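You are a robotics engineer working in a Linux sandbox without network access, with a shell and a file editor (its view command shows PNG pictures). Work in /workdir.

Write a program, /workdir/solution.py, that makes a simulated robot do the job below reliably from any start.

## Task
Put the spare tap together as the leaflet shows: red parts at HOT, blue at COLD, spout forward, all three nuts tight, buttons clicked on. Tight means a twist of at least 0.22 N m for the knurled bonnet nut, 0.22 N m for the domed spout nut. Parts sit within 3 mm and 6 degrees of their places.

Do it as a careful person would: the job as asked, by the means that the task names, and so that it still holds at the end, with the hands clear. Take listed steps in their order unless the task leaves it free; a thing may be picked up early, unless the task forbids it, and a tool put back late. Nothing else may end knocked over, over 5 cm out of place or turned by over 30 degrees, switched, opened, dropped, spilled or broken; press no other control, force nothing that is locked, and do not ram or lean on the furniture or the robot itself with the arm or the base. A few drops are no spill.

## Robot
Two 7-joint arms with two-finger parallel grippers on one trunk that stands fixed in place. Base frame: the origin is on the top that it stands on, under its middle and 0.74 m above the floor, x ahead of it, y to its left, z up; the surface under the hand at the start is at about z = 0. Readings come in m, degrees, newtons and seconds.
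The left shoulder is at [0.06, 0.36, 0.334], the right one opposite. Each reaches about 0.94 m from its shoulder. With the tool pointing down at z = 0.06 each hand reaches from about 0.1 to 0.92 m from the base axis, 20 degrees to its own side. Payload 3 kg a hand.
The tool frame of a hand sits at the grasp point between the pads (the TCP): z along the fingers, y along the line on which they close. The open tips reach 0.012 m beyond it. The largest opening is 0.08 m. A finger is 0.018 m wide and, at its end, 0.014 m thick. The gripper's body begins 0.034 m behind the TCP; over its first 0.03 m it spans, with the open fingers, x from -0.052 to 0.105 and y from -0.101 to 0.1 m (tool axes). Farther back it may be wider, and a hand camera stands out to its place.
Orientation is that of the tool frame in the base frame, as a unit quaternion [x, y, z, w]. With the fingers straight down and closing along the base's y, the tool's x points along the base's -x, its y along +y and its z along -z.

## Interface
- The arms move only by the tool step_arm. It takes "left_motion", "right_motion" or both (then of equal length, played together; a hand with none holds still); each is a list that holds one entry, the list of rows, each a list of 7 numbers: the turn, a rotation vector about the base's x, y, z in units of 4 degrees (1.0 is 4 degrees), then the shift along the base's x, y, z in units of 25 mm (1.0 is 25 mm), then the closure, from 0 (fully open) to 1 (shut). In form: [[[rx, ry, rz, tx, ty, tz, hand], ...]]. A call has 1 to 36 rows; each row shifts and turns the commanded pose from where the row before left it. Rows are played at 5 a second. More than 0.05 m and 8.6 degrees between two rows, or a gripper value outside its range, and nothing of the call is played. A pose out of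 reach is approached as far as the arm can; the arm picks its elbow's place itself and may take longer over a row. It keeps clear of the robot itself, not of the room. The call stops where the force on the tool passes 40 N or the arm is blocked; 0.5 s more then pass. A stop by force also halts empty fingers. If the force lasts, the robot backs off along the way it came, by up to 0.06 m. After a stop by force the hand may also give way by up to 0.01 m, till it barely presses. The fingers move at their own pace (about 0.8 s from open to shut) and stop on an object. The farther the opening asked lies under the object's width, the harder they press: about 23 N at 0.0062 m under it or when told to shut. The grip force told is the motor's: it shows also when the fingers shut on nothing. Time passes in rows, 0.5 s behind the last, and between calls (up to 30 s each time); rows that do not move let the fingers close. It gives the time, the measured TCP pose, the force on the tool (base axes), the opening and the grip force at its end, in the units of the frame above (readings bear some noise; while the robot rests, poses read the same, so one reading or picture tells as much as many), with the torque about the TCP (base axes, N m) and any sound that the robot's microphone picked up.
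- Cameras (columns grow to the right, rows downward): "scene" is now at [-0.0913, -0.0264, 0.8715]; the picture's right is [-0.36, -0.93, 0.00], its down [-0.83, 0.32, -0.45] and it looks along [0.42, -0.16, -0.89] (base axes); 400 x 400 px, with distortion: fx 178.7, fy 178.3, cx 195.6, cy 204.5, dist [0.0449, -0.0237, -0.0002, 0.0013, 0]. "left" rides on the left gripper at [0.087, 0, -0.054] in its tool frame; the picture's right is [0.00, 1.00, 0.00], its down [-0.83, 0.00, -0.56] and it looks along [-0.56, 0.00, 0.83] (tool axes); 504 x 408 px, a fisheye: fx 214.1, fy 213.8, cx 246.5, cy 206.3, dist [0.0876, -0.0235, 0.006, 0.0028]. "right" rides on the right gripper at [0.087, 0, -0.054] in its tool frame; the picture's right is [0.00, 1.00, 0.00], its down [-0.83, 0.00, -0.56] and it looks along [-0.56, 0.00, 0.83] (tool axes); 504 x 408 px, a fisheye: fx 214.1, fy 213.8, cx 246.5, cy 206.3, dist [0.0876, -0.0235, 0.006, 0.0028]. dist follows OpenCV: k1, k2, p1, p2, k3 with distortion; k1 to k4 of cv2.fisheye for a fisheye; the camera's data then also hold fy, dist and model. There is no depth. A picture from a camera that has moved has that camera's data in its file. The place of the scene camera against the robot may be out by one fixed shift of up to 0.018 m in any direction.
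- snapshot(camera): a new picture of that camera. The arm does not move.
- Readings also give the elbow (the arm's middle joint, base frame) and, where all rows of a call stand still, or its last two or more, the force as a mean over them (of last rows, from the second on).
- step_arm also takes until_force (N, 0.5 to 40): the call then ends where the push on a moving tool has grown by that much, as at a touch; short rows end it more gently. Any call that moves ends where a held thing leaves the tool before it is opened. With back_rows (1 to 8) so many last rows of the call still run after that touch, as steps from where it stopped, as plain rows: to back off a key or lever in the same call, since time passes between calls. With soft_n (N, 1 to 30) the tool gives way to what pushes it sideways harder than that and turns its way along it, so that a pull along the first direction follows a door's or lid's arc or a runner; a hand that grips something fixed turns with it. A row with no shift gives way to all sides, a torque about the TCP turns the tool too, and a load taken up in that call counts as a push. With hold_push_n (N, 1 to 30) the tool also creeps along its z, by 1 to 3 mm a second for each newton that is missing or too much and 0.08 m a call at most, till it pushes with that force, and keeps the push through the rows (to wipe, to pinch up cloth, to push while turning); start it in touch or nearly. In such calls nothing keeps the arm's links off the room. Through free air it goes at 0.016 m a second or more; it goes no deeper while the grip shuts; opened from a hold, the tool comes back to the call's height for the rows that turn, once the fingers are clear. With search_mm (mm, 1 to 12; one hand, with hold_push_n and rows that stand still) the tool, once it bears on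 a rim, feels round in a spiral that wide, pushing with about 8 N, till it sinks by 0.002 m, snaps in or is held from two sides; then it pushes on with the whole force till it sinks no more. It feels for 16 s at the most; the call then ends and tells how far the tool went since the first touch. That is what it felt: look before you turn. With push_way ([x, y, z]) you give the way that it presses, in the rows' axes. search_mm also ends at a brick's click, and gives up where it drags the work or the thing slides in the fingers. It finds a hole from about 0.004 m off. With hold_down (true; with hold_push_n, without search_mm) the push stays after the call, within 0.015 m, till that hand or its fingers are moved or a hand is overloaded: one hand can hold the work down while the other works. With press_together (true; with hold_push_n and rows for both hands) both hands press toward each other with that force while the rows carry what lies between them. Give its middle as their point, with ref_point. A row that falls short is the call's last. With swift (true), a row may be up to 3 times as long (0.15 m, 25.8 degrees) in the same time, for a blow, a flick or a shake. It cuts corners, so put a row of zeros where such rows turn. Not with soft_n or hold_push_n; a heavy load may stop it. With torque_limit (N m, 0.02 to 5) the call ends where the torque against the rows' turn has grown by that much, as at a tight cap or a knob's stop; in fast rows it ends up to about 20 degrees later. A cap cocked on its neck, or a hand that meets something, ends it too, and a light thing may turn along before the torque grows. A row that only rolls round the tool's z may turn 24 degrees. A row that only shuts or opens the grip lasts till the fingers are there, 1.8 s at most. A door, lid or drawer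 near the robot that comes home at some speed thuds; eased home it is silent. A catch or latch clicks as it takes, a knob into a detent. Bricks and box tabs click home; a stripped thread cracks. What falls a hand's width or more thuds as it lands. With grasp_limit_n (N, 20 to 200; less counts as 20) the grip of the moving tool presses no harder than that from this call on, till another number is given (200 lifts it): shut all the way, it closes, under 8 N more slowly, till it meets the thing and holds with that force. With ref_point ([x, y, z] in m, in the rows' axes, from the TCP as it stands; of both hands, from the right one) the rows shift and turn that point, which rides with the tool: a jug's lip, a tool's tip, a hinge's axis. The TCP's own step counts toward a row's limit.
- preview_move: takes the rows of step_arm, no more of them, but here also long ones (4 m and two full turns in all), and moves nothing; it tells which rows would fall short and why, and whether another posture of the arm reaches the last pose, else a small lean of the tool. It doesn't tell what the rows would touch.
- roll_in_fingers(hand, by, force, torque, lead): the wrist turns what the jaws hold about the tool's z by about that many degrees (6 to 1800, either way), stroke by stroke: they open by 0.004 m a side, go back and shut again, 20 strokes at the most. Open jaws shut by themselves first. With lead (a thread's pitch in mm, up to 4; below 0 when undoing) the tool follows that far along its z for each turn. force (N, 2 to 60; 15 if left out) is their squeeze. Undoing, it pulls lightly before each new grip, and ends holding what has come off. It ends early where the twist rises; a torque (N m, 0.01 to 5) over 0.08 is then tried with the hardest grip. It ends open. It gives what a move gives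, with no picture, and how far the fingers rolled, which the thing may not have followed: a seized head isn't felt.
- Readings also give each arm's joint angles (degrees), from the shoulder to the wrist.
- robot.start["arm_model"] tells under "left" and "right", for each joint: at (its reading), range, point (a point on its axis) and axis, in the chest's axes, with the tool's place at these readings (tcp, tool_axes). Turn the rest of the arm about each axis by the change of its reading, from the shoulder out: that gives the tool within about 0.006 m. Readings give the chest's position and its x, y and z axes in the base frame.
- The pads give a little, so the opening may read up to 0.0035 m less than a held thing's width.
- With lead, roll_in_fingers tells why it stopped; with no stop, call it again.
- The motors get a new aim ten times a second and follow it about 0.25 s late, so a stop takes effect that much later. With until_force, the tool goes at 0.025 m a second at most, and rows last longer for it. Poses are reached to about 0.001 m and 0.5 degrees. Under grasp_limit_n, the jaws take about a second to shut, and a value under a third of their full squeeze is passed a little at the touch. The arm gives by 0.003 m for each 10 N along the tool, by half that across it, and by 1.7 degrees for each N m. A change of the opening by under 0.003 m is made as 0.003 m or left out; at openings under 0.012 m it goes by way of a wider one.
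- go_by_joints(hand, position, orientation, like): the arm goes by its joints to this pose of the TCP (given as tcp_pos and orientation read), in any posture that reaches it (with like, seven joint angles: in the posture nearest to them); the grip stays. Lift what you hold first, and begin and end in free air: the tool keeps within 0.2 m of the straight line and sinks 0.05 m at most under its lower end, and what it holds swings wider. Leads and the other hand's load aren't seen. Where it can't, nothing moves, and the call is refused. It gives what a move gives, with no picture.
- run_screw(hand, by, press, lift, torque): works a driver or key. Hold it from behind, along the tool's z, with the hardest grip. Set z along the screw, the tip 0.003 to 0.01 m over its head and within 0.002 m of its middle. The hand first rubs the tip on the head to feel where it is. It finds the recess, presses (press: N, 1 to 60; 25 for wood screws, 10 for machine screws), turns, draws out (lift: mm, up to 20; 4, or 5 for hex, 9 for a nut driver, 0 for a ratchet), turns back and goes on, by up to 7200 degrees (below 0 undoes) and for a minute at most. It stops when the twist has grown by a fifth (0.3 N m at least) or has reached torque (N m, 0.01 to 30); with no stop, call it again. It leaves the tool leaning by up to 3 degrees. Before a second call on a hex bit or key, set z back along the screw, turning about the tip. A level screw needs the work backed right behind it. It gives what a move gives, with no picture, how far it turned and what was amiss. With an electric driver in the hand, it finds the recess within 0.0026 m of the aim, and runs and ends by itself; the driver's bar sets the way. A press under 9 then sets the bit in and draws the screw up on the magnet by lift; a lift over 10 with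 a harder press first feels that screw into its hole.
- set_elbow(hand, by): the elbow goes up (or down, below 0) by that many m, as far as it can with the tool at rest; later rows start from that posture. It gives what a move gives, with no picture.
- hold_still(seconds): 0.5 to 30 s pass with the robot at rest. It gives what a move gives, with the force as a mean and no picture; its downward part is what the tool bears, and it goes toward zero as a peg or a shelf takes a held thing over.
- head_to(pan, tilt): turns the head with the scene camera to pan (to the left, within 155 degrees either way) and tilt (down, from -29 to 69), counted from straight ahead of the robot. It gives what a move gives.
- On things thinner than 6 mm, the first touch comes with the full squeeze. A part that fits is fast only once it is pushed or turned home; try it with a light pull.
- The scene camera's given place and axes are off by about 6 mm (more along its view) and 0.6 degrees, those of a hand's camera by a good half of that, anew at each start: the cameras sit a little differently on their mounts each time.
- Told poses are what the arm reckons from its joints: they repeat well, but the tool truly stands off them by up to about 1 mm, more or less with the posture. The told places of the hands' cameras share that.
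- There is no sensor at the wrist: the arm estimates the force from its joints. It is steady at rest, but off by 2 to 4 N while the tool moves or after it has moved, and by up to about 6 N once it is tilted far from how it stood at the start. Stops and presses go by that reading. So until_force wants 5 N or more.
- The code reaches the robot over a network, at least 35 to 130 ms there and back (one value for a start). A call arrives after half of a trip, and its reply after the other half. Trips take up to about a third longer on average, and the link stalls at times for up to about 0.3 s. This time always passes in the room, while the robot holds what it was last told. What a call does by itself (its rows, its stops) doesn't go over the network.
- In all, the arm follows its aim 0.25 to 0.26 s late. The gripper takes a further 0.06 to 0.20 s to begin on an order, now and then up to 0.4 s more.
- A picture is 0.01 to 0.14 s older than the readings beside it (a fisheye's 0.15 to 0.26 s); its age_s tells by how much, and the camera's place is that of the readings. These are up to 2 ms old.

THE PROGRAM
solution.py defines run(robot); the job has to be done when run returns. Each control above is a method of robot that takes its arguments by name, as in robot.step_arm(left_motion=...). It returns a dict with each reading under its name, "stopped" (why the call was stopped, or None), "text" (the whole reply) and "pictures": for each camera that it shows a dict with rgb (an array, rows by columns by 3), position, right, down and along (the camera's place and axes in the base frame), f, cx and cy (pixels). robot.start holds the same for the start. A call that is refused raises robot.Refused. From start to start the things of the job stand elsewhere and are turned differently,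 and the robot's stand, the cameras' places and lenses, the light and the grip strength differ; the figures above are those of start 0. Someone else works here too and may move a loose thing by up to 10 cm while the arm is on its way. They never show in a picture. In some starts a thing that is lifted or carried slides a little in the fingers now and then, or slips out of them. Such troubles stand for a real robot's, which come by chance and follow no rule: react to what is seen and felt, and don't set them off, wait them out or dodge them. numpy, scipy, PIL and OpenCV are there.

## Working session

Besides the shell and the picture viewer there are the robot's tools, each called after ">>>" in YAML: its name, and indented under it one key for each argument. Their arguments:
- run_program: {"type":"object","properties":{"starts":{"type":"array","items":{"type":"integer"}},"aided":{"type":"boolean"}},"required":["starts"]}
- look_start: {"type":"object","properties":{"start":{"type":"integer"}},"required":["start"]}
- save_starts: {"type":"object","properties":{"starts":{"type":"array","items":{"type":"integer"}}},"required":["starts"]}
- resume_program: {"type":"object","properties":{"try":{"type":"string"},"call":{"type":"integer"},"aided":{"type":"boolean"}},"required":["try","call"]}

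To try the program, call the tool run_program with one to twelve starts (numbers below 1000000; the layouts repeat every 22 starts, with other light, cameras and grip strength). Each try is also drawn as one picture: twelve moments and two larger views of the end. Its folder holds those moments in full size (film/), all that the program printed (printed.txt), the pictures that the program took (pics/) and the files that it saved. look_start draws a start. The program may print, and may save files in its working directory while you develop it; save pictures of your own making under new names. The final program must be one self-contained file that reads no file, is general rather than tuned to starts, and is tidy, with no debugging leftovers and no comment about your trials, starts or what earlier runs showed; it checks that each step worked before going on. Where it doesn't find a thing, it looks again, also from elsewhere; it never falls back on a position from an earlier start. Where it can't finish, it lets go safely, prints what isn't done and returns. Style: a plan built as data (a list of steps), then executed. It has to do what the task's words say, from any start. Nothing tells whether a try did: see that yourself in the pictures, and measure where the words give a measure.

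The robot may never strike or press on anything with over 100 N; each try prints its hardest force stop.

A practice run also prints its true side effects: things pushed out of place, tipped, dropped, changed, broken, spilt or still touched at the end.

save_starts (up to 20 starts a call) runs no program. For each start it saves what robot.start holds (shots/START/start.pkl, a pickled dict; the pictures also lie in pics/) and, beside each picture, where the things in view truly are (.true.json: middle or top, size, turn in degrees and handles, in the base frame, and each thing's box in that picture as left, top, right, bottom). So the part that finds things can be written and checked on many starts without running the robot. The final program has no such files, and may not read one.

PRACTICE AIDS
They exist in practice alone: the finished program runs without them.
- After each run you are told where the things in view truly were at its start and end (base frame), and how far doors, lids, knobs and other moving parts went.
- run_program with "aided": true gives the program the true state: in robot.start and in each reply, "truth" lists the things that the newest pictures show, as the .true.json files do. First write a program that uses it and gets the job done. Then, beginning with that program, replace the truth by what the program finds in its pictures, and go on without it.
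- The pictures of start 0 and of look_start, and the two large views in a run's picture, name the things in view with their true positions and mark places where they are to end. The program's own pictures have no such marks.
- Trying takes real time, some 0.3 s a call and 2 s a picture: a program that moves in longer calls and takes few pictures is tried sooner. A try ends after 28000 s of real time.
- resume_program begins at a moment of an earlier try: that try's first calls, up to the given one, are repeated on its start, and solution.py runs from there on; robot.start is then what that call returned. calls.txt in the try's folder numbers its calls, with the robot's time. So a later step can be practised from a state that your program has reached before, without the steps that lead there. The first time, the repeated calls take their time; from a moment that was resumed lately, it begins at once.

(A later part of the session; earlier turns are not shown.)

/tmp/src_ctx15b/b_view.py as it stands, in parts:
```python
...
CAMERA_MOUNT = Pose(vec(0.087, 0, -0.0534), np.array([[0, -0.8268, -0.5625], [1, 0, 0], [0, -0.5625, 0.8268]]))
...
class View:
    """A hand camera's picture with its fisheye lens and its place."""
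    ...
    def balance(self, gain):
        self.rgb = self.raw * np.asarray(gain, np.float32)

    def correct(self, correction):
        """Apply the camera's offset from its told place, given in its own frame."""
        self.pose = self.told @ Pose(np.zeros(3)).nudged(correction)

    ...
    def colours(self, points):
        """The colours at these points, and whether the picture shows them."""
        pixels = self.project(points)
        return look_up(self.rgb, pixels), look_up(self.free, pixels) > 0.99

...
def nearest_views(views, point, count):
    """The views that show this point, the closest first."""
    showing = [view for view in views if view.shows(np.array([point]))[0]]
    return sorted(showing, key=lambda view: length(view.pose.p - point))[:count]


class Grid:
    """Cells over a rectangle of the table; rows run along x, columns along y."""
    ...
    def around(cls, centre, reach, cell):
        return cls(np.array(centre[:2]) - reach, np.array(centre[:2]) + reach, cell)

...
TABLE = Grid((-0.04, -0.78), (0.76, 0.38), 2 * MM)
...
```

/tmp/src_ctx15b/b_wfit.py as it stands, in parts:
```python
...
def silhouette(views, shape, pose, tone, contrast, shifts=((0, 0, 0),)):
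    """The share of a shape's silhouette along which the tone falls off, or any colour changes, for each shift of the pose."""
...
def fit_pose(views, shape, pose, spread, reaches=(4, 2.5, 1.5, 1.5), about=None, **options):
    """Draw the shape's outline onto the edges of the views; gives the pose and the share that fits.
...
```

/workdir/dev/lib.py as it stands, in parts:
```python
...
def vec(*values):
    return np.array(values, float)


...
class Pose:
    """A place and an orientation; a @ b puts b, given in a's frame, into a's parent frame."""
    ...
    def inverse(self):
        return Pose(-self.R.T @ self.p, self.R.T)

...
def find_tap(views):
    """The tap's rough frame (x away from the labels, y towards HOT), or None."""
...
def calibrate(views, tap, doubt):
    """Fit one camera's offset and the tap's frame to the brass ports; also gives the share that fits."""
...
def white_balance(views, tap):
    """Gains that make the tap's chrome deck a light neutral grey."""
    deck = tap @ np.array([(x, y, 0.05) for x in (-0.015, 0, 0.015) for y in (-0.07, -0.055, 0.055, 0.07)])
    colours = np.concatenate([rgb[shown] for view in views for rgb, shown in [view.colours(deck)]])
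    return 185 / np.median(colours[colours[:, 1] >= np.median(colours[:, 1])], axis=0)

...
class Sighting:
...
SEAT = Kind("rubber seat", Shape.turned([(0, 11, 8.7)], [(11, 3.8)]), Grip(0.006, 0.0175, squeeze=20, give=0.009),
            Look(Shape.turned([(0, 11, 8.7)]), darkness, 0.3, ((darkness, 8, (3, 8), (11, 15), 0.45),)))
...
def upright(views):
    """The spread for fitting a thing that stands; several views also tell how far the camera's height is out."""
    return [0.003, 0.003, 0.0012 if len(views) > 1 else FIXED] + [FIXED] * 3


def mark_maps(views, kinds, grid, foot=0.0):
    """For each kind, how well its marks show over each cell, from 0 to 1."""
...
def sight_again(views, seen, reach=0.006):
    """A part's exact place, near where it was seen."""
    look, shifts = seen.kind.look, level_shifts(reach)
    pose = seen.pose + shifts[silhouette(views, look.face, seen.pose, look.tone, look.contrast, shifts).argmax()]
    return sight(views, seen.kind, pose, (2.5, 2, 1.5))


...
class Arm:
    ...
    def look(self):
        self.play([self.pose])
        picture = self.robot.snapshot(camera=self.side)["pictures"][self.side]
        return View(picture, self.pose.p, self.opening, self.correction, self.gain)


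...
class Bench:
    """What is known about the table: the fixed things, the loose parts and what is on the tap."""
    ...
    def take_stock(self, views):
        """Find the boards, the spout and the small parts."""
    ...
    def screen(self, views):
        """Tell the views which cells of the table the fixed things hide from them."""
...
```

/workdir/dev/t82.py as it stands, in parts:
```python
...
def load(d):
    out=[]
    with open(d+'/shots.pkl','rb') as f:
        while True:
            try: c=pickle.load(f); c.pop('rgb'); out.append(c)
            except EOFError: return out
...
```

View /tmp/a.png

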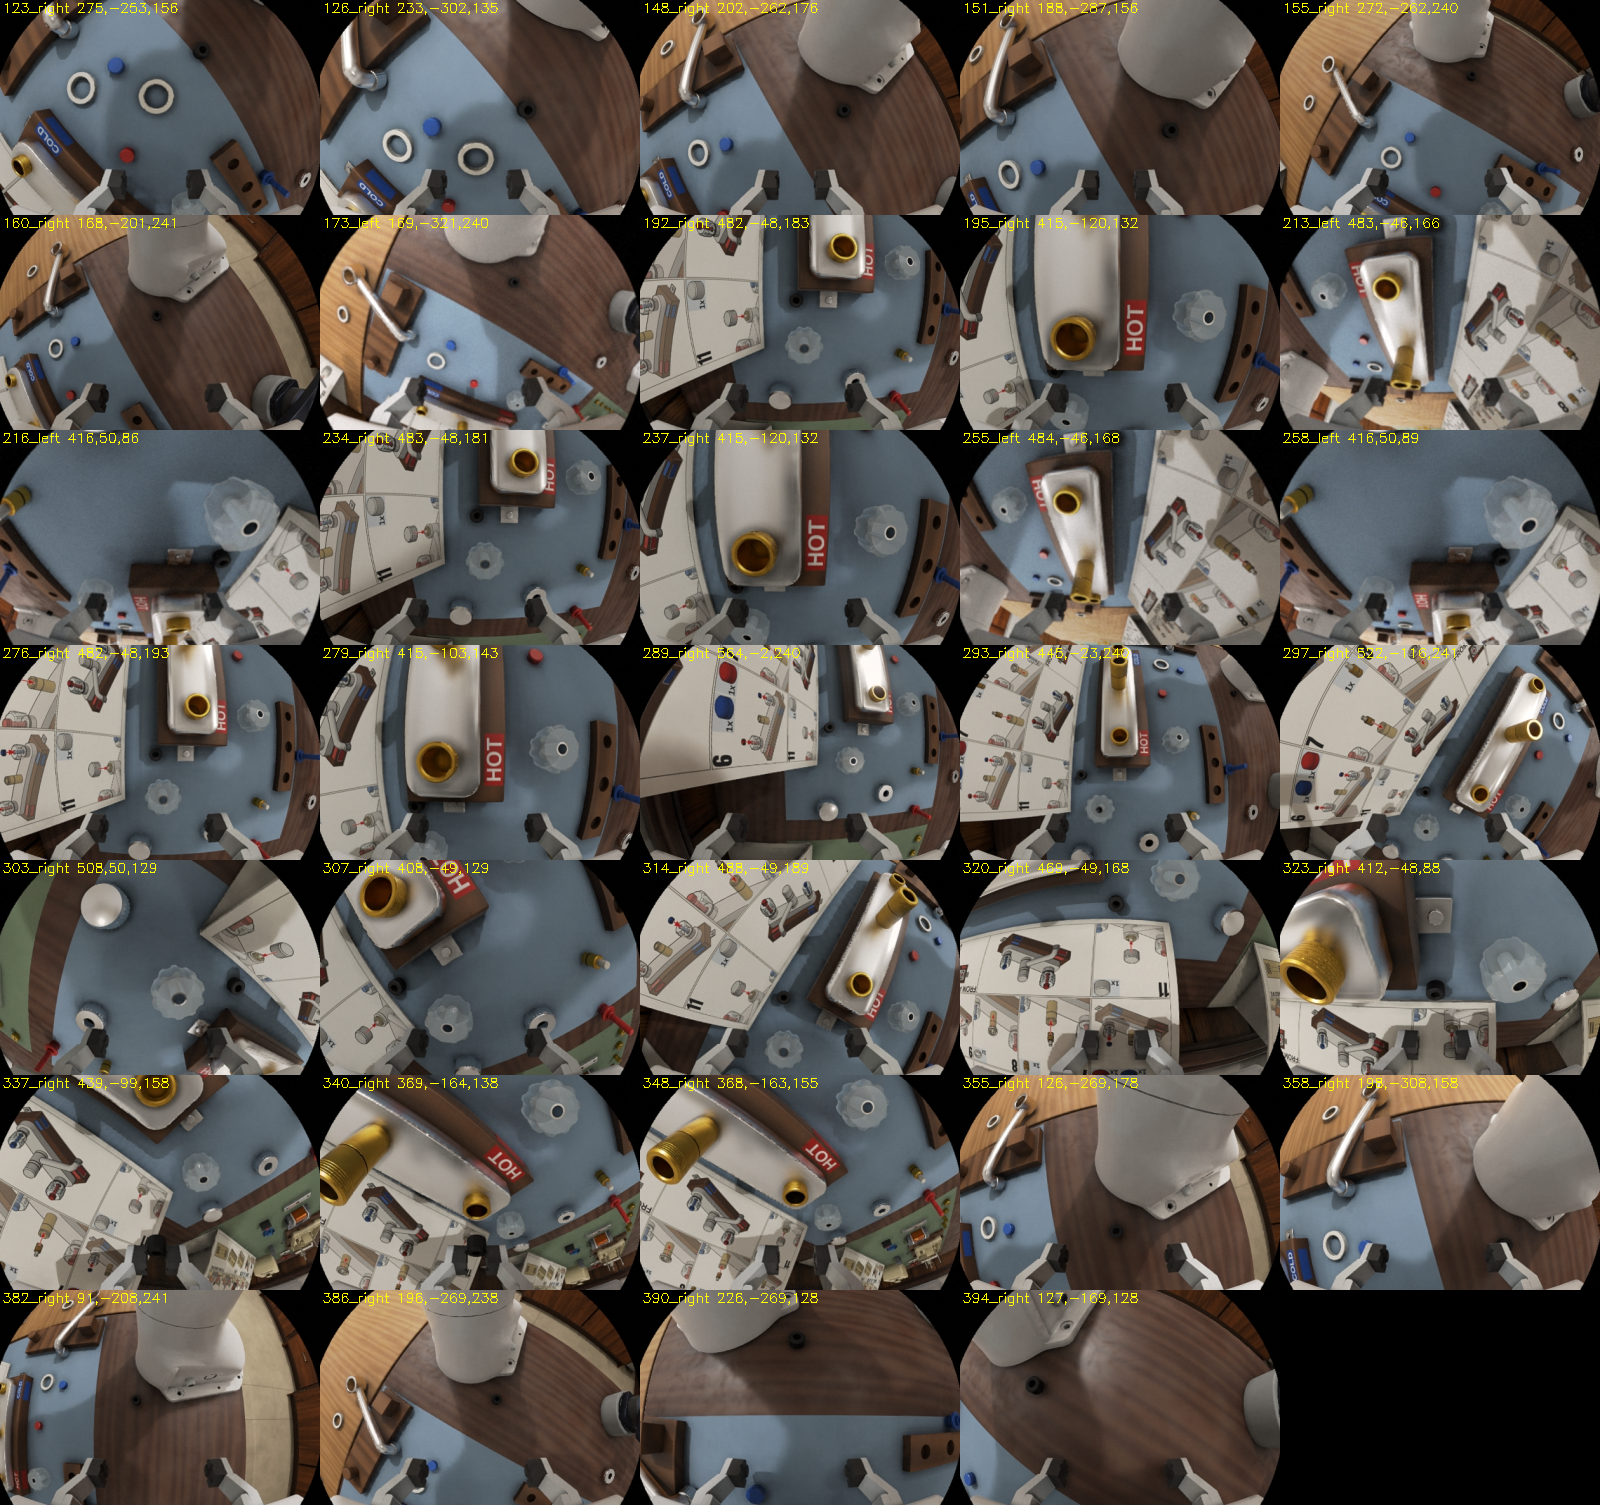

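```bash
cd /workdir; cat src/d_parts.py; sed -n '152p;178,200p' src/i_scout.py; sed -n '/    def look_closely/,/    def come_down/p' src/j_handle.py; sed -n '/    def examine/,/    def make_room/p' src/j_handle.py
```

```text
# ---------------------------------------------------------------- the small parts

@dataclass(frozen=True)
class Look:
    """What stands out of a part in a picture: a face, by its tone and that much contrast, and marks.

    A mark is (tone, height, band of radii, band to compare it with, contrast between the two), in mm.
    crisp is the share of the outline that edges draw in a good picture.
    """
    face: Shape
    tone: object
    contrast: float
    marks: tuple
    crisp: float = 0.28


@dataclass(frozen=True)
class Grip:
    """The fingertips' height over the part's foot, the width there, the squeeze, the most lean and the most give."""
    height: float
    width: float
    squeeze: float = 200.0
    lean: float = 30.0
    give: float = 0.0055


@dataclass(frozen=True, eq=False)
class Kind:
    name: str
    shape: Shape
    grip: Grip
    look: Look
    mouth: float = 0.0      # the radius of the opening under a part that has a right way up, in mm
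    lies: tuple = (90,)     # the tilts at which it rests on its side

    @property
    def height(self):
        """At the axis that it stands or turns on."""
        return self.shape.skin[np.linalg.norm(self.shape.skin[:, :2], axis=1) < 0.02, 2].max()

    @property
    def radius(self):
        return max(radius for _, _, radius in self.shape.pieces)


@dataclass(eq=False)
class Sighting:
    kind: Kind
    pose: Pose
    score: float = 1.0
    fallen: bool = False        # a small part that lies on its side or upside down
    examined: bool = True       # whether it is known which way up it is

    @property
    def width(self):
        """Between the jaws, for a sighting in the tool's frame."""
        return float(np.ptp(self.skin[:, 1])) if self.fallen else self.kind.grip.width

    @property
    def skin(self):
        return self.pose @ self.kind.shape.skin

    @property
    def core(self):
        """Some points just inside the skin, which nothing touches when the part slides along a thing."""
        shape = self.kind.shape
        return self.pose @ (shape.skin - 2.5 * MM * shape.normals)[::7] + UP * 2 * MM

    @property
    def middle(self):
        return self.pose @ self.kind.shape.skin.mean(0)


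def cartridge(name, colour):
    shape = Shape.turned([(0, 14, 8.5), (14, 16.5, 12.1), (16.5, 58.6, 4.4)])
    marks = (colour, 15, (0, 11), (18, 22), 0.6), (colour, 55, (0, 3), (18, 22), 0.5)
    return Kind(name, shape, Grip(0.042, 0.009), Look(shape, colour, 0.4, marks), lies=(61, 100))


def button(name, colour):
    shape = Shape.turned([(0, 9.2, 8.6)])
    return Kind(name, shape, Grip(0.002, 0.018), Look(shape, colour, 0.4, ((colour, 7, (0, 7), (11, 14), 0.6),)), mouth=4.6)


SEAT = Kind("rubber seat", Shape.turned([(0, 11, 8.7)], [(11, 3.8)]), Grip(0.006, 0.0175, squeeze=20, give=0.009),
            Look(Shape.turned([(0, 11, 8.7)]), darkness, 0.3, ((darkness, 8, (3, 8), (11, 15), 0.45),)))
RED_CARTRIDGE, BLUE_CARTRIDGE = cartridge("red cartridge", red), cartridge("blue cartridge", blue)
BONNET_NUT = Kind("bonnet nut", Shape.turned([(0, 15, 16.8)], [(15, 6.7)]), Grip(0.009, 0.035, lean=0),
                  Look(Shape.turned([(14.5, 15, 16.8)], [(15, 6.7)]), whiteness, 0.3,
                       ((whiteness, 15, (9, 15), (20, 24), 0.45), (whiteness, 15, (8, 11), (0, 4), 0.7))), mouth=13.4)
KNOB = Kind("knob", Shape.turned([(0, 5, 20.4), (5, 29.4, 22.4)], [(31.9, 4.4)]), Grip(0.014, 0.046),
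            Look(Shape.turned([(4, 30, 21.5)], [(31.9, 4.4)]), whiteness, 0.07,
                 ((whiteness, 28, (7, 17), (28, 33), 0.15), (whiteness, 32, (6, 12), (0, 2.5), 0.4)), crisp=0.15), mouth=6.4)
RED_BUTTON, BLUE_BUTTON = button("red button", red), button("blue button", blue)
DIVERTER = Kind("diverter", Shape.turned([(0, 21, 7.3), (21, 33, 3.9)]), Grip(0.025, 0.008, lean=21),
                Look(Shape.turned([(2, 21, 7.3)]), goldenness, 0.15,
                     ((goldenness, 17, (3, 7), (12, 16), 0.25), (whiteness, 33, (0, 3), (6, 9), 0.4))))
RING = Kind("bearing ring", Shape.turned([(0, 7, 18.9)], [(0, 13.4), (7, 13.4)]), Grip(0.001, 0.038),
            Look(Shape.turned([(5, 7, 18.9)], [(5, 13.4), (7, 13.4)]), whiteness, 0.3,
                 ((whiteness, 7, (14.5, 18), (21, 25), 0.45), (whiteness, 7, (14.5, 18), (7, 11), 0.45))))
DOMED_NUT = Kind("domed nut", Shape.turned([(0, 19.5, 19), (19.5, 22, 17.2)]), Grip(0.004, 0.038, lean=0),
                 Look(Shape.turned([(20, 21.5, 17.4)]), whiteness, 0.3,
                      ((whiteness, 22, (0, 6), (22, 26), 0.45), (whiteness, 22, (11, 16), (20, 24), 0.45))), mouth=13.4)
KINDS = (SEAT, RED_CARTRIDGE, BLUE_CARTRIDGE, BONNET_NUT, KNOB, RED_BUTTON, BLUE_BUTTON, DIVERTER, RING, DOMED_NUT)
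CERTAIN, SURE, LIKELY, FAINT = 0.72, 0.65, 0.48, 0.22       # scores of sightings


def upright(views):
    """The spread for fitting a thing that stands; several views also tell how far the camera's height is out."""
    return [0.003, 0.003, 0.0012 if len(views) > 1 else FIXED] + [FIXED] * 3


def mark_maps(views, kinds, grid, foot=0.0):
    """For each kind, how well its marks show over each cell, from 0 to 1."""
    def show(layer, marks):
        tones = {tone: tone(layer.rgb) for tone in {mark[0] for mark in marks}}
        return [np.tanh((layer.mean(tones[tone], *vec(*inside) * MM) - layer.mean(tones[tone], *vec(*outside) * MM)) / contrast)
                for tone, _, inside, outside, contrast in marks]
    every, maps = {mark for kind in kinds for mark in kind.look.marks}, {}
    for height in {mark[1] for mark in every}:
        marks = [mark for mark in every if mark[1] == height]
        shown = fuse(views, grid, foot + height * MM, functools.partial(show, marks=marks), len(marks), 0.018, 0.5)
        maps.update(zip(marks, shown.clip(0)))
    return {kind: np.prod([maps[mark] for mark in kind.look.marks], axis=0) ** (1 / len(kind.look.marks)) for kind in kinds}


def sight(views, kind, pose, reaches):
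    """A part drawn onto the edges near this pose, scored by how well its outline shows."""
    look = kind.look
    fitted, share = fit_pose(views, kind.shape, pose, upright(views), reaches)
    score = silhouette(views, look.face, fitted, look.tone, look.contrast)[0] * ramp(share, 0.05, look.crisp)
    return Sighting(kind, Pose(vec(*fitted.p[:2], pose.p[2])), float(score))


def overlap(one, other):
    return length((one.middle - other.middle)[:2]) < 0.8 * (one.kind.radius + other.kind.radius)


def sight_parts(views, grid, known):
    """The small parts that stand on the table, outside the known cells; the best seen first."""
    found = []
    for kind, marks in mark_maps(views, KINDS, grid).items():
        for score, xy in grid.peaks(marks * ~known, 0.012, 0.4)[:8]:
            near = nearest_views(views, vec(*xy, 0), 4)
            if near:
                found.append(sight(near, kind, Pose(vec(*xy, 0)), (3, 2, 1.5)))
                found[-1].score *= score
    kept = []
    for seen in sorted(found, key=lambda seen: -seen.score):
        if seen.score > FAINT and not any(overlap(seen, other) for other in kept):
            kept.append(seen)
    return kept


def settled(kind, R):
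    """A part's pose on the table in this orientation, with its middle over the origin."""
    skin = kind.shape.skin @ R.T
    return Pose(-vec(*skin[:, :2].mean(0), skin[:, 2].min()), R)


def level_shifts(reach, step=0.6 * MM):
    steps = np.arange(-reach, reach + step / 2, step)
    return np.array([(x, y, 0) for x in steps for y in steps if np.hypot(x, y) <= reach])


def sight_again(views, seen, reach=0.006):
    """A part's exact place, near where it was seen."""
    look, shifts = seen.kind.look, level_shifts(reach)
    pose = seen.pose + shifts[silhouette(views, look.face, seen.pose, look.tone, look.contrast, shifts).argmax()]
    return sight(views, seen.kind, pose, (2.5, 2, 1.5))



    def scan(self, point, first_heading=0):
        """Pictures of this point from three sides; the parts that they show are noted."""
        views = [view for k in range(3) for view in [self.peek(point, first_heading + 120 * k)] if view]
        self.bench.inspected.append(point)
        self.bench.screen(views)
        self.bench.note_parts(views, Grid.around(point, 0.17, TABLE.cell))
        return views

    def look_twice(self, arm, point, relief):
        """Pictures of this point from straight above, if there is room for that, and from where the hand is."""
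        start = arm.pose
        shift = (point - (start @ CAMERA_MOUNT).p) * (1, 1, 0)
        for share, rise in itertools.product((1.0, 0.6), (0.02, 0.05, 0.08)) if length(shift) > 0.025 else ():
            raised = start + UP * rise
            path = straight(start, raised) + straight(raised, raised + share * shift)
            if all(map(arm.reaches, path)) and self.is_clear(arm, path, relief, 0.005) and arm.can_follow(path):
                arm.follow(path)
                view = arm.look()
                arm.follow(path[-2::-1] + [start])
                return [view, arm.look()]
        return [arm.look()]


    def look_closely(self, arm, seen, relief):
        """The part as the hand's camera sees it now, or None if it is not there."""
        views = self.look_twice(arm, seen.middle, relief)
        if seen.kind is SPOUT:
            now = fit_spout(views, seen.pose, (3, 2))
            return now if now.score > FAINT and length(now.middle - seen.middle) < 0.006 else None
        self.bench.screen(views)
        views = [view for view in views if view.shows(seen.middle[None])[0]] or views
        now = sight_among(views, seen.kind, [seen.pose], 0.006)[0] if seen.fallen else sight_again(views, seen)
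        return now if now.score > (FAINT if seen.fallen else 0.36) else None

    def come_down(self, seen, approaches):
    def examine(self, last):
        """Look at a part that may have tumbled from above and from its sides, to tell how it rests.

        One that is there for certain but does not show how it rests counts as fallen, and so is set down anew.
        """
        bench, place = self.bench, vec(*last.middle[:2], last.skin[:, 2].min())
        place[2] = min(place[2].clip(0), bench.fixtures[TABLE.cells(place)])
        views = [self.peek(place, heading, 0.1, place[2] + 0.13) for heading in range(0, 360, 90)]
        views = [view for view in [*views, self.peek(place, 180, 0.02, place[2] + 0.19)] if view]
        bench.forget(last)
        bench.screen(views)
        views = nearest_views(views, place + UP * 0.01, 5)
        seen = views and sight_at_rest(views, last.kind, place, 0.024, 8)
        if seen and seen.score > 0.54:
            bench.loose.append(right_way_round(views, seen, last.pose.R[:, 2]))
            bench.inspected.append(place)
        elif last.score > CERTAIN:
            bench.loose.append(replace(last, fallen=True, examined=True))
        else:
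            bench.false_alarms.append(last)
            if not bench.was_inspected(last):
                self.look_for(last)

    def move_aside(self, seen, most_cost=np.inf):
        """Take a part to a bare spot; tells whether that was done."""
        approaches = [approach for approach in self.approaches(seen) if approach.cost < most_cost]
        approach = approaches and self.take(seen, approaches)
        if approach:
            self.bench.clutter[TABLE.cells(seen.skin)] = 1
            self.set_aside(approach.arm)
        return bool(approach)

    def find(self, kind, count=1):
        """So many sure sightings of this kind; while they are lacking, the hands look again and from elsewhere."""
        bench = self.bench

        def in_a_blind_spot():
            self.look_for(Sighting(kind, Pose(bench.blind_spot() - kind.shape.skin.mean(0))))

        def round_the_spout():
            for spout in bench.sightings(SPOUT):
                self.scan(spout.middle, 60)

        def under_the_spout():
            for spout in bench.sightings(SPOUT):
                if not self.spout_moved and self.move_aside(spout):
                    self.scan(spout.middle)

        def round_the_ports():
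            for port in PORTS.values() if kind in bench.upset else ():
                self.look_for(Sighting(kind, bench.tap @ Pose(port)))

        def everywhere():
            bench.upset |= {kind} - {SPOUT}
            shift = vec(-0.04, 0.05, 0.02) if self.searched[kind] > 2 else vec(0.03, -0.04, 0.0)
            views = [view for pictures in self.sweep(shift).values() for view in pictures]
            bench.screen(views)
            if kind is SPOUT:
                bench.note_spout(views, TABLE)
            bench.note_parts(views, TABLE)

        def where_it_may_have_rolled():
            if kind in bench.upset:
                everywhere()
        searches = [round_the_ports, where_it_may_have_rolled, round_the_spout, *[in_a_blind_spot] * 3, under_the_spout,
                    everywhere, *[in_a_blind_spot] * 4]
        while True:
            found = bench.sightings(kind)[:count]
            doubtful = next((seen for seen in found if seen.score < SURE and not bench.was_inspected(seen)), None)
            if tumbled := next((seen for seen in found if not seen.examined), None):
                self.examine(tumbled)
            elif doubtful:
                bench.forget(doubtful)
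                self.look_for(doubtful)
            elif len(found) == count:
                return found
            elif self.searched[kind] < len(searches):
                self.searched[kind] += 1
                searches[self.searched[kind] - 1]()
            else:
                raise Trouble(f"a {kind.name} is nowhere to be seen")

    def make_room(self, seen, cost, most_cost):
```

```bash
cd /workdir; sed -n '/^class Bench/,$p' src/h_bench.py; sed -n 1,48p src/b_view.py
```

```text
class Bench:
    """What is known about the table: the fixed things, the loose parts and what is on the tap."""

    def __init__(self, tap, arms, views):
        self.tap = tap
        self.loose, self.fitted = [], []
        self.inspected = []     # places that were looked at from close by
        self.shown = np.zeros(TABLE.shape, np.float32)      # the worth of the best view of each cell
        bases = [Pose(arm.shoulder * (1, 1, 0)) for arm in arms]
        robot = [block_tops(Pose(np.zeros(3)), ROBOT_POST), ROBOT_FOOT.skin,
                 *(block_tops(base, ARM_FLANGE) for base in bases), *(base @ ARM_BASE.skin for base in bases)]
        self.fixtures = stamped(np.zeros(TABLE.shape), block_tops(tap, TAP_BODY), *robot)
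        self.fixtures = stamped(np.maximum(self.fixtures, leaflet_heights(views, TABLE, TABLE.xy[..., 0] < tap.p[0] + 0.045)),
                                block_tops(Pose(tap.p), SURROUNDINGS))
        self.clutter = np.zeros(TABLE.shape)
        self.upset = set()      # the kinds of which a part may have tumbled
        self.false_alarms = []  # things that look like a tumbled part and are none
        self.old_edges = {}     # by level, those of everything but the tap's parts
        self.top = np.zeros(TABLE.shape, bool)      # where the table is known to be, as things stand round it

    def take_stock(self, views):
        """Find the boards, the spout and the small parts."""
        self.screen(views)
        for boxes in (CARTRIDGE_HOLDER, SPOUT_REST):
            frame = find_board(views, TABLE, boxes, self.covered(TABLE))
            if frame:
                self.fixtures = stamped(self.fixtures, block_tops(frame, boxes))
            if frame and boxes is CARTRIDGE_HOLDER:
                self.false_alarms += [Sighting(SEAT, frame @ Pose(vec(x, 0, 0))) for x in HOLDER_HOLES]
        self.note_spout(views, TABLE)
        self.note_parts(views, TABLE)
        parts = self.covered(TABLE, *(seen.skin for seen in self.loose if seen.score > LIKELY)) & ~self.covered(TABLE)
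        round_the_parts = cv2.dilate(cv2.morphologyEx(np.uint8(parts), cv2.MORPH_CLOSE, disc(8)), disc(2))
        self.clutter = clutter(views, TABLE) * (round_the_parts == 0)
        self.old_edges = {foot: cv2.dilate(edginess(views, TABLE, foot), disc(2)) * ~parts for foot in LEVELS}
        standing = [seen.pose.p for seen in self.loose if seen.score > SURE and seen.kind not in (SEAT, SPOUT)]
        standing = np.concatenate([np.stack(TABLE.cells(np.reshape(standing, (-1, 3))), 1),
                                   np.argwhere((self.fixtures > 0) & (TABLE.xy[..., 0] < self.tap.p[0] + 0.05))])
        hull = cv2.convexHull(standing[:, ::-1].astype(np.int32))
        self.top = cv2.dilate(cv2.fillConvexPoly(np.zeros(TABLE.shape, np.uint8), hull, 1), disc(15)) > 0

    def screen(self, views):
        """Tell the views which cells of the table the fixed things hide from them."""
        heights = stamped(self.fixtures, self.tap @ TAP_BRASS.skin, *(seen.skin for seen in self.fitted))
        points = TABLE.at_height(0.014)
        for view in views:
            rays = points[1::3, 1::3] + np.multiply.outer(np.linspace(0.1, 1, 24) ** 2, view.pose.p - points[1::3, 1::3])
            in_sight = (rays[..., 2] > heights[TABLE.cells(rays)]).all(0)
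            view.in_sight = cv2.resize(np.uint8(in_sight), TABLE.shape[::-1], interpolation=cv2.INTER_NEAREST) > 0
            self.shown = np.maximum(self.shown, np.float32(view.worth(points) * view.shows(points)))

    def blind_spot(self):
        """The open place round the tap that the pictures have shown worst."""
        x, y = np.moveaxis(TABLE.xy - self.tap.p[:2], -1, 0)
        unknown = (np.hypot(x, y) < 0.47) & (x < 0.2) & (y > -0.3) & (TABLE.xy[..., 0] > 0.04)
        unknown &= cv2.dilate(self.fixtures, disc(5)) == 0
        for place in self.inspected:
            unknown &= np.linalg.norm(TABLE.xy - place[:2], axis=-1) > 0.07
        worth = cv2.blur(np.minimum(cv2.dilate(self.shown, disc(4)), 6), (21, 21))
        return vec(*TABLE.xy.reshape(-1, 2)[np.where(unknown, worth, np.inf).argmin()], 0)

    def covered(self, grid, *more):
        """The cells of a grid that fixed things, and these clouds of points, cover."""
        return cv2.dilate(stamped(self.fixtures, *more), disc(2))[TABLE.cells(grid.xy)] > 0

    def was_inspected(self, seen):
        return any(length((seen.middle - place)[:2]) < 0.05 for place in self.inspected)

    def believed(self):
        """The sightings but for those doubtful ones that had a close look or may be a piece of the spout."""
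        def in_the_spout(seen):
            return any(SPOUT_SHAPE.distance(other.pose.local(seen.core)).min() < 0
                       for other in self.loose if other.kind is SPOUT)
        return [seen for seen in self.loose if seen.score > SURE or seen.kind is SPOUT
                or not in_the_spout(seen) and (seen.score > LIKELY or not (seen.examined and self.was_inspected(seen)))]

    def sightings(self, kind):
        """Those that may be a part of this kind, the likeliest first; the tap's own parts lie near it."""
        found = [(seen.score * ramp(length(seen.middle - self.tap.p), 0.72, 0.42), seen)
                 for seen in self.believed() if seen.kind is kind]
        return [seen for odds, seen in sorted(found, key=lambda pair: -pair[0]) if odds > 0.9 * FAINT]

    def note_spout(self, views, grid, last=None):
        seen = views and find_spout(views, grid, self.fixtures, last)
        if seen:
            self.loose = [other for other in self.loose if other.kind is not SPOUT] + [seen]

    def strays(self, views, grid):
        """The parts of upset kinds that these views show on the table, on a board or on the tap's deck."""
        cells, found = TABLE.cells(grid.xy), []
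        known = [seen.skin for seen in (*self.loose, *self.fitted) if seen.score > SURE or seen.kind is SPOUT]
        free = cv2.dilate(stamped(np.zeros(TABLE.shape), self.tap @ TAP_BRASS.skin, *known), disc(3)) == 0
        for foot, edges in self.old_edges.items() if self.upset else ():
            level = free & (abs(self.fixtures - foot) < 0.005)
            news = (edginess(views, grid, foot) - edges[cells]).clip(0) * level[cells]
            found += [seen for kind in self.upset for seen in sight_strays(views, kind, grid, foot, news)]
        return [seen for seen in found if not self.is_false_alarm(seen)]

    def is_false_alarm(self, seen):
        return any(other.kind is seen.kind and seen.score < max(CERTAIN, other.score)
                   and length((other.middle - seen.middle)[:2]) < 0.012 for other in self.false_alarms)

    def note_parts(self, views, grid):
        """Add what these views show to what is known."""
        spout = [seen.skin for seen in self.sightings(SPOUT)]
        for seen in self.strays(views, grid) + sight_parts(views, grid, self.covered(grid, *spout)):
            rivals = [other for other in self.loose if other.kind is not SPOUT and overlap(seen, other)]
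            if all(seen.score > other.score for other in rivals):
                seen.examined = seen.kind not in self.upset
                self.loose = [other for other in self.loose if other not in rivals] + [seen]

    def forget(self, seen):
        self.loose = [other for other in self.loose if other is not seen]

    def relief(self, without=(), bare_port=None, coming=()):
        """Everything that is there or coming, but for some sightings and for what stands on one port."""
        clouds = [seen.skin for seen in self.believed() if seen not in without]
        for points in (self.tap @ TAP_BRASS.skin, *(seen.skin for seen in (*self.fitted, *coming) if seen not in without)):
            if bare_port:
                points = points[np.linalg.norm((points - self.tap @ PORTS[bare_port])[:, :2], axis=1) > 0.026]
            clouds.append(points)
        return Relief(stamped(self.fixtures, *clouds))


# ---------------------------------------------------------------- pictures

CAMERA_MOUNT = Pose(vec(0.087, 0, -0.0534), np.array([[0, -0.8268, -0.5625], [1, 0, 0], [0, -0.5625, 0.8268]]))
FIELD_OF_VIEW = 1.10    # radians from the optical axis


def hand_boxes(opening):
    """The hand as boxes in the tool frame: (low corner, high corner)."""
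    gap = opening / 2 / MM
    boxes = [((-23, -103, -70), (23, 103, -34)), ((-32, -103, -108), (32, 103, -60)),
             ((-54, -18, -80), (-28, 18, -42)), ((72, -15, -83), (108, 15, -46)),
             ((28, -6, -100), (75, 6, -66)), ((-47, -47, -215), (47, 47, -108)),
             ((-25, -92, -152), (25, 92, -108))]
    for near, far, low, high, half in ((0, 15, -8, 12, 9.5), (4, 21, -18, -6, 10), (10, 27, -34, -16, 11)):
        boxes.append(((-half, gap + near, low), (half, gap + far, high)))
        boxes.append(((-half, -gap - far, low), (half, -gap - near, high)))
    return np.array(boxes, float) * MM


def box_points(low, high, spacing):
    axes = [np.linspace(a, b, int(np.ceil((b - a) / spacing)) + 1) for a, b in zip(low, high)]
    grid = np.stack(np.meshgrid(*axes, indexing="ij"), -1)
    skin = np.ones(grid.shape[:3], bool)
    skin[1:-1, 1:-1, 1:-1] = False
    return grid[skin]


def disc(radius):
    return cv2.getStructuringElement(cv2.MORPH_ELLIPSE, (2 * radius + 1,) * 2)


def look_up(image, pixels):
    """Bilinear samples of an image at pixel positions of any shape."""
    flat = np.asarray(pixels, np.float32).reshape(-1, 2)
    count = len(flat)
    flat = np.pad(flat, ((0, -count % 256 + 256), (0, 0))).reshape(-1, 256, 2)
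    out = cv2.remap(image, flat, None, cv2.INTER_LINEAR)
    return out.reshape((-1,) + image.shape[2:])[:count].reshape(np.shape(pixels)[:-1] + image.shape[2:])


def edge_grain(rgb, scale):
    """Edges of either polarity as cosine and sine of twice their normal's angle from the rows' direction."""
    tone = np.log(rgb + 20)
    dx, dy = (cv2.Sobel(tone, cv2.CV_32F, *order, scale=0.125 * scale) for order in ((0, 1), (1, 0)))
    strength = (dx * dx + dy * dy).sum(-1) + 0.04 ** 2
    return (dx * dx - dy * dy).sum(-1) / strength, 2 * (dx * dy).sum(-1) / strength
```

```bash
cd /workdir; dev/build.sh dev/lib.py; grep -n "^def darkness" -A4 src/b_view.py; grep -n "def look_for" -A16 src/j_handle.py;  grep -n "def find_edges" -A36 src/b_wfit.py; cd dev; export OMP_NUM_THREADS=1 OPENBLAS_NUM_THREADS=1; cat > plain.py <<'E'
from lib import *
import glob,json,pickle,os
def pics(run):
    d=glob.glob('/workdir/runs/'+run+'*')[0]; out={}
    for f in glob.glob(d+'/pics/*.json'):
        n,side=f.split('/')[-1][:-5].split('_')
        if side!='scene' and int(n): out[int(n)]=(side,f)
    return dict(sorted(out.items()))
def view(P,n,opening=0.08,cor=np.zeros(6),gain=np.ones(3)):
    side,f=P[n]; c=json.load(open(f)); c['rgb']=cv2.imread(f[:-4]+'png')[...,::-1]
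    axes=np.array([c[k] for k in ('right','down','along')],float).T
    tool=Pose(np.array(c['position']),axes)@CAMERA_MOUNT.inverse()
    return View(c,tool.p,opening,cor,gain)
class A:
    def __init__(s,side): s.shoulder=vec(0.06,0.36 if side=='left' else -0.36,0.334)
def survey(run):
    P=pics(run); N=list(P); sweep=N[:11]
    views={s:[view(P,n) for n in sweep if P[n][0]==s] for s in ('left','right')}
    ev=views['left']+views['right']; tap=find_tap(ev); gain={};cor={}
    close={s:[view(P,n) for n in N[11:20] if P[n][0]==s] for s in views}
    for s in views:
        gain[s]=white_balance(views[s],tap)
        for v in views[s]+close[s]: v.balance(gain[s])
    for s,doubt in (('right',0.005),('left',0.0003)):
        cor[s],tap,share=calibrate(close[s]+nearest_views(views[s],tap.p,3),tap,doubt)
        for v in views[s]+close[s]: v.correct(cor[s])
    V=lambda n,op=0.08: view(P,n,op,cor[P[n][0]],gain[P[n][0]])
    b=Bench(tap,[A('left'),A('right')],ev)
    return P,V,b,ev+close['right']+[V(N[20])],cor,gain
E
cat > t92.py <<'E'
from plain import *
P,V,b,vs,cor,gain=survey('064_start154')
b.take_stock(vs)
pickle.dump((b.__dict__,cor,gain),open('/tmp/b154.pkl','wb'))
print(b.tap.p,gain)
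for s in b.loose: 
    if s.kind is SEAT: print(s.kind.name,np.round(s.pose.p*1000),round(s.score,2))
for ns,op in (((148,151),0.0275),((123,126),0.048),((155,160,173),0.08),((382,386),0.08),((390,394),0.08)):
    views=[V(n,op) for n in ns]; b.screen(views)
    now=sight_again(views,Sighting(SEAT,Pose(vec(.202,-.261,0))))
    f,share=fit_pose(views,SEAT.shape,now.pose,upright(views),(2.5,2,1.5))
    g=Grid.around(vec(.202,-.261,0),0.05,TABLE.cell)
    print(ns,np.round(now.pose.p*1000,1),round(now.score,2),'sil',silhouette(views,SEAT.look.face,f,darkness,0.3)[0].round(2),'share',round(share,2),'mark',mark_maps(views,[SEAT],g)[SEAT].max().round(2))
    for v in views: print('   ',[v.colours(vec(x,-.261,z)[None])[0][0].round() for x,z in ((.208,.011),(.22,0),(.184,0))])
E
python t92.py
```

```text
188:def darkness(rgb):
189-    """Black is darker than any dim colour."""
190-    r, g, b = np.moveaxis(rgb, -1, 0) + 10
191-    most = np.maximum(np.maximum(r, g), b)
192-    return np.minimum(np.minimum(r, g), b) / most - np.log(most)
480:    def look_for(self, last):
481-        """Look round the place where a part was last known to be."""
482-        views = self.scan(last.middle, 40 * len(self.bench.inspected))
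483-        if last.kind is SPOUT:
484-            self.bench.note_spout(views, Grid.around(last.middle, 0.2, TABLE.cell), last.pose)
485-
486-    def examine(self, last):
487-        """Look at a part that may have tumbled from above and from its sides, to tell how it rests.
488-
489-        One that is there for certain but does not show how it rests counts as fallen, and so is set down anew.
490-        """
491-        bench, place = self.bench, vec(*last.middle[:2], last.skin[:, 2].min())
492-        place[2] = min(place[2].clip(0), bench.fixtures[TABLE.cells(place)])
493-        views = [self.peek(place, heading, 0.1, place[2] + 0.13) for heading in range(0, 360, 90)]
494-        views = [view for view in [*views, self.peek(place, 180, 0.02, place[2] + 0.19)] if view]
495-        bench.forget(last)
496-        bench.screen(views)
134:def find_edges(view, shape, pose, reach, creases=True, spacing=1.5 * MM, tone=None, lowest=-1.0):
135-    """The strongest edge within reach (pixels) across each visible outline point from the lowest height up."""
136-    points, pixels, normals = drawn_outline(view, shape, pose, spacing, creases)
137-    tangents = normals[:, ::-1] * (1, -1)
138-    offsets = np.arange(-reach - 1, reach + 1.01, 0.5)
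139-    line = pixels[:, None] + offsets[:, None] * normals[:, None]
140-    shown = (look_up(view.free, line).min(1) > 0.99) & (points[:, 2] >= lowest)
141-    profile = sum(look_up(view.rgb, line + side * tangents[:, None]) for side in (-1, 0, 1)) / 3
142-    if tone is None:
143-        slope = np.linalg.norm(profile[:, 2:] - profile[:, :-2], axis=-1)
144-    else:
145-        slope = np.maximum(tone(profile[:, :-2]) - tone(profile[:, 2:]), 0)
146-    offsets = offsets[1:-1]
147-    peak = (slope * np.exp(-0.5 * (offsets / reach) ** 2))[:, 1:-1].argmax(1) + 1
148-    before, top, after = (slope[np.arange(len(peak)), peak + k] for k in (-1, 0, 1))
149-    shift = offsets[peak] + 0.5 * np.clip(0.5 * (after - before) / np.maximum(2 * top - before - after, 1e-3), -1, 1)
150-    weights = top / (top + 12) * (top >= np.maximum(before, after))
151-    return Edges(view, *(a[shown] for a in (points, normals, pixels + shift[:, None] * normals, weights)))
152-
153-
154-def silhouette(views, shape, pose, tone, contrast, shifts=((0, 0, 0),)):
155-    """The share of a shape's silhouette along which the tone falls off, or any colour changes, for each shift of the pose."""
156-    total, count = 0.0, 8.0
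157-    for view in views:
158-        points, _, normals = drawn_outline(view, shape, pose, 2 * MM, False)
159-        pixels = view.project(pose @ points + np.asarray(shifts)[:, None])
160-        inside, outside = (look_up(view.rgb, pixels + side * normals) for side in (-1.5, 1.5))
161-        step = tone(inside) - tone(outside) if tone else np.sqrt(np.linalg.norm(inside - outside, axis=-1))
162-        shown = look_up(view.free, pixels + 1.5 * normals) > 0.99
163-        total = total + (shown * np.clip(step / contrast, -0.3, 1)).sum(1)
164-        count = count + shown.sum(1)
165-    return total / count
166-
167-
168-def robust_fit(misses, weights, spread, tolerance):
169-    """Parameters, each expected within its spread of zero, that make the misses small."""
170-    spread = np.asarray(spread, float)
[ 4.41159331e-01 -1.99147415e-01  2.64980696e-10] {'left': array([0.98417  , 1.0191458, 1.0442183], dtype=float32), 'right': array([1.0722201, 1.109472 , 1.1920538], dtype=float32)}
rubber seat [ 202. -262.    0.] 0.9
rubber seat [482. -48.   0.] 0.88
rubber seat [ 543. -564.    0.] 0.32
(148, 151) [ 200.4 -259.1    0. ] 0.01 sil 0.13 share 0.05 mark 0.43
    [array([ 92., 100., 114.], dtype=float32), array([ 92., 109., 127.], dtype=float32), array([71., 53., 47.], dtype=float32)]
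    [array([ 81.,  94., 110.], dtype=float32), array([ 76.,  89., 106.], dtype=float32), array([64., 48., 42.], dtype=float32)]
(123, 126) [ 202.1 -261.6    0. ] 0.9 sil 0.9 share 0.37 mark 0.97
    [array([30., 30., 30.], dtype=float32), array([ 90., 105., 123.], dtype=float32), array([57., 44., 38.], dtype=float32)]
    [array([34., 34., 35.], dtype=float32), array([ 97., 115., 133.], dtype=float32), array([77., 62., 55.], dtype=float32)]
(155, 160, 173) [ 199.8 -265.2    0. ] 0.01 sil 0.18 share 0.08 mark 0.38
    [array([65., 51., 46.], dtype=float32), array([ 95., 111., 130.], dtype=float32), array([67., 51., 44.], dtype=float32)]
    [array([ 90., 104., 121.], dtype=float32), array([ 90., 107., 124.], dtype=float32), array([68., 52., 46.], dtype=float32)]
    [array([ 97., 105., 114.], dtype=float32), array([107., 125., 142.], dtype=float32), array([77., 60., 50.], dtype=float32)]
(382, 386) [ 195.3 -261.9    0. ] 0.01 sil 0.14 share 0.07 mark 0.35
    [array([ 91., 108., 126.], dtype=float32), array([ 92., 108., 127.], dtype=float32), array([65., 50., 44.], dtype=float32)]
    [array([ 98., 108., 122.], dtype=float32), array([ 99., 117., 136.], dtype=float32), array([71., 54., 48.], dtype=float32)]
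(390, 394) [ 200.2 -265.4    0. ] 0.01 sil 0.11 share 0.06 mark 0.37
    [array([64., 48., 43.], dtype=float32), array([ 89., 105., 122.], dtype=float32), array([69., 53., 47.], dtype=float32)]
    [array([ 99., 117., 137.], dtype=float32), array([ 98., 115., 135.], dtype=float32), array([76., 61., 55.], dtype=float32)]
```

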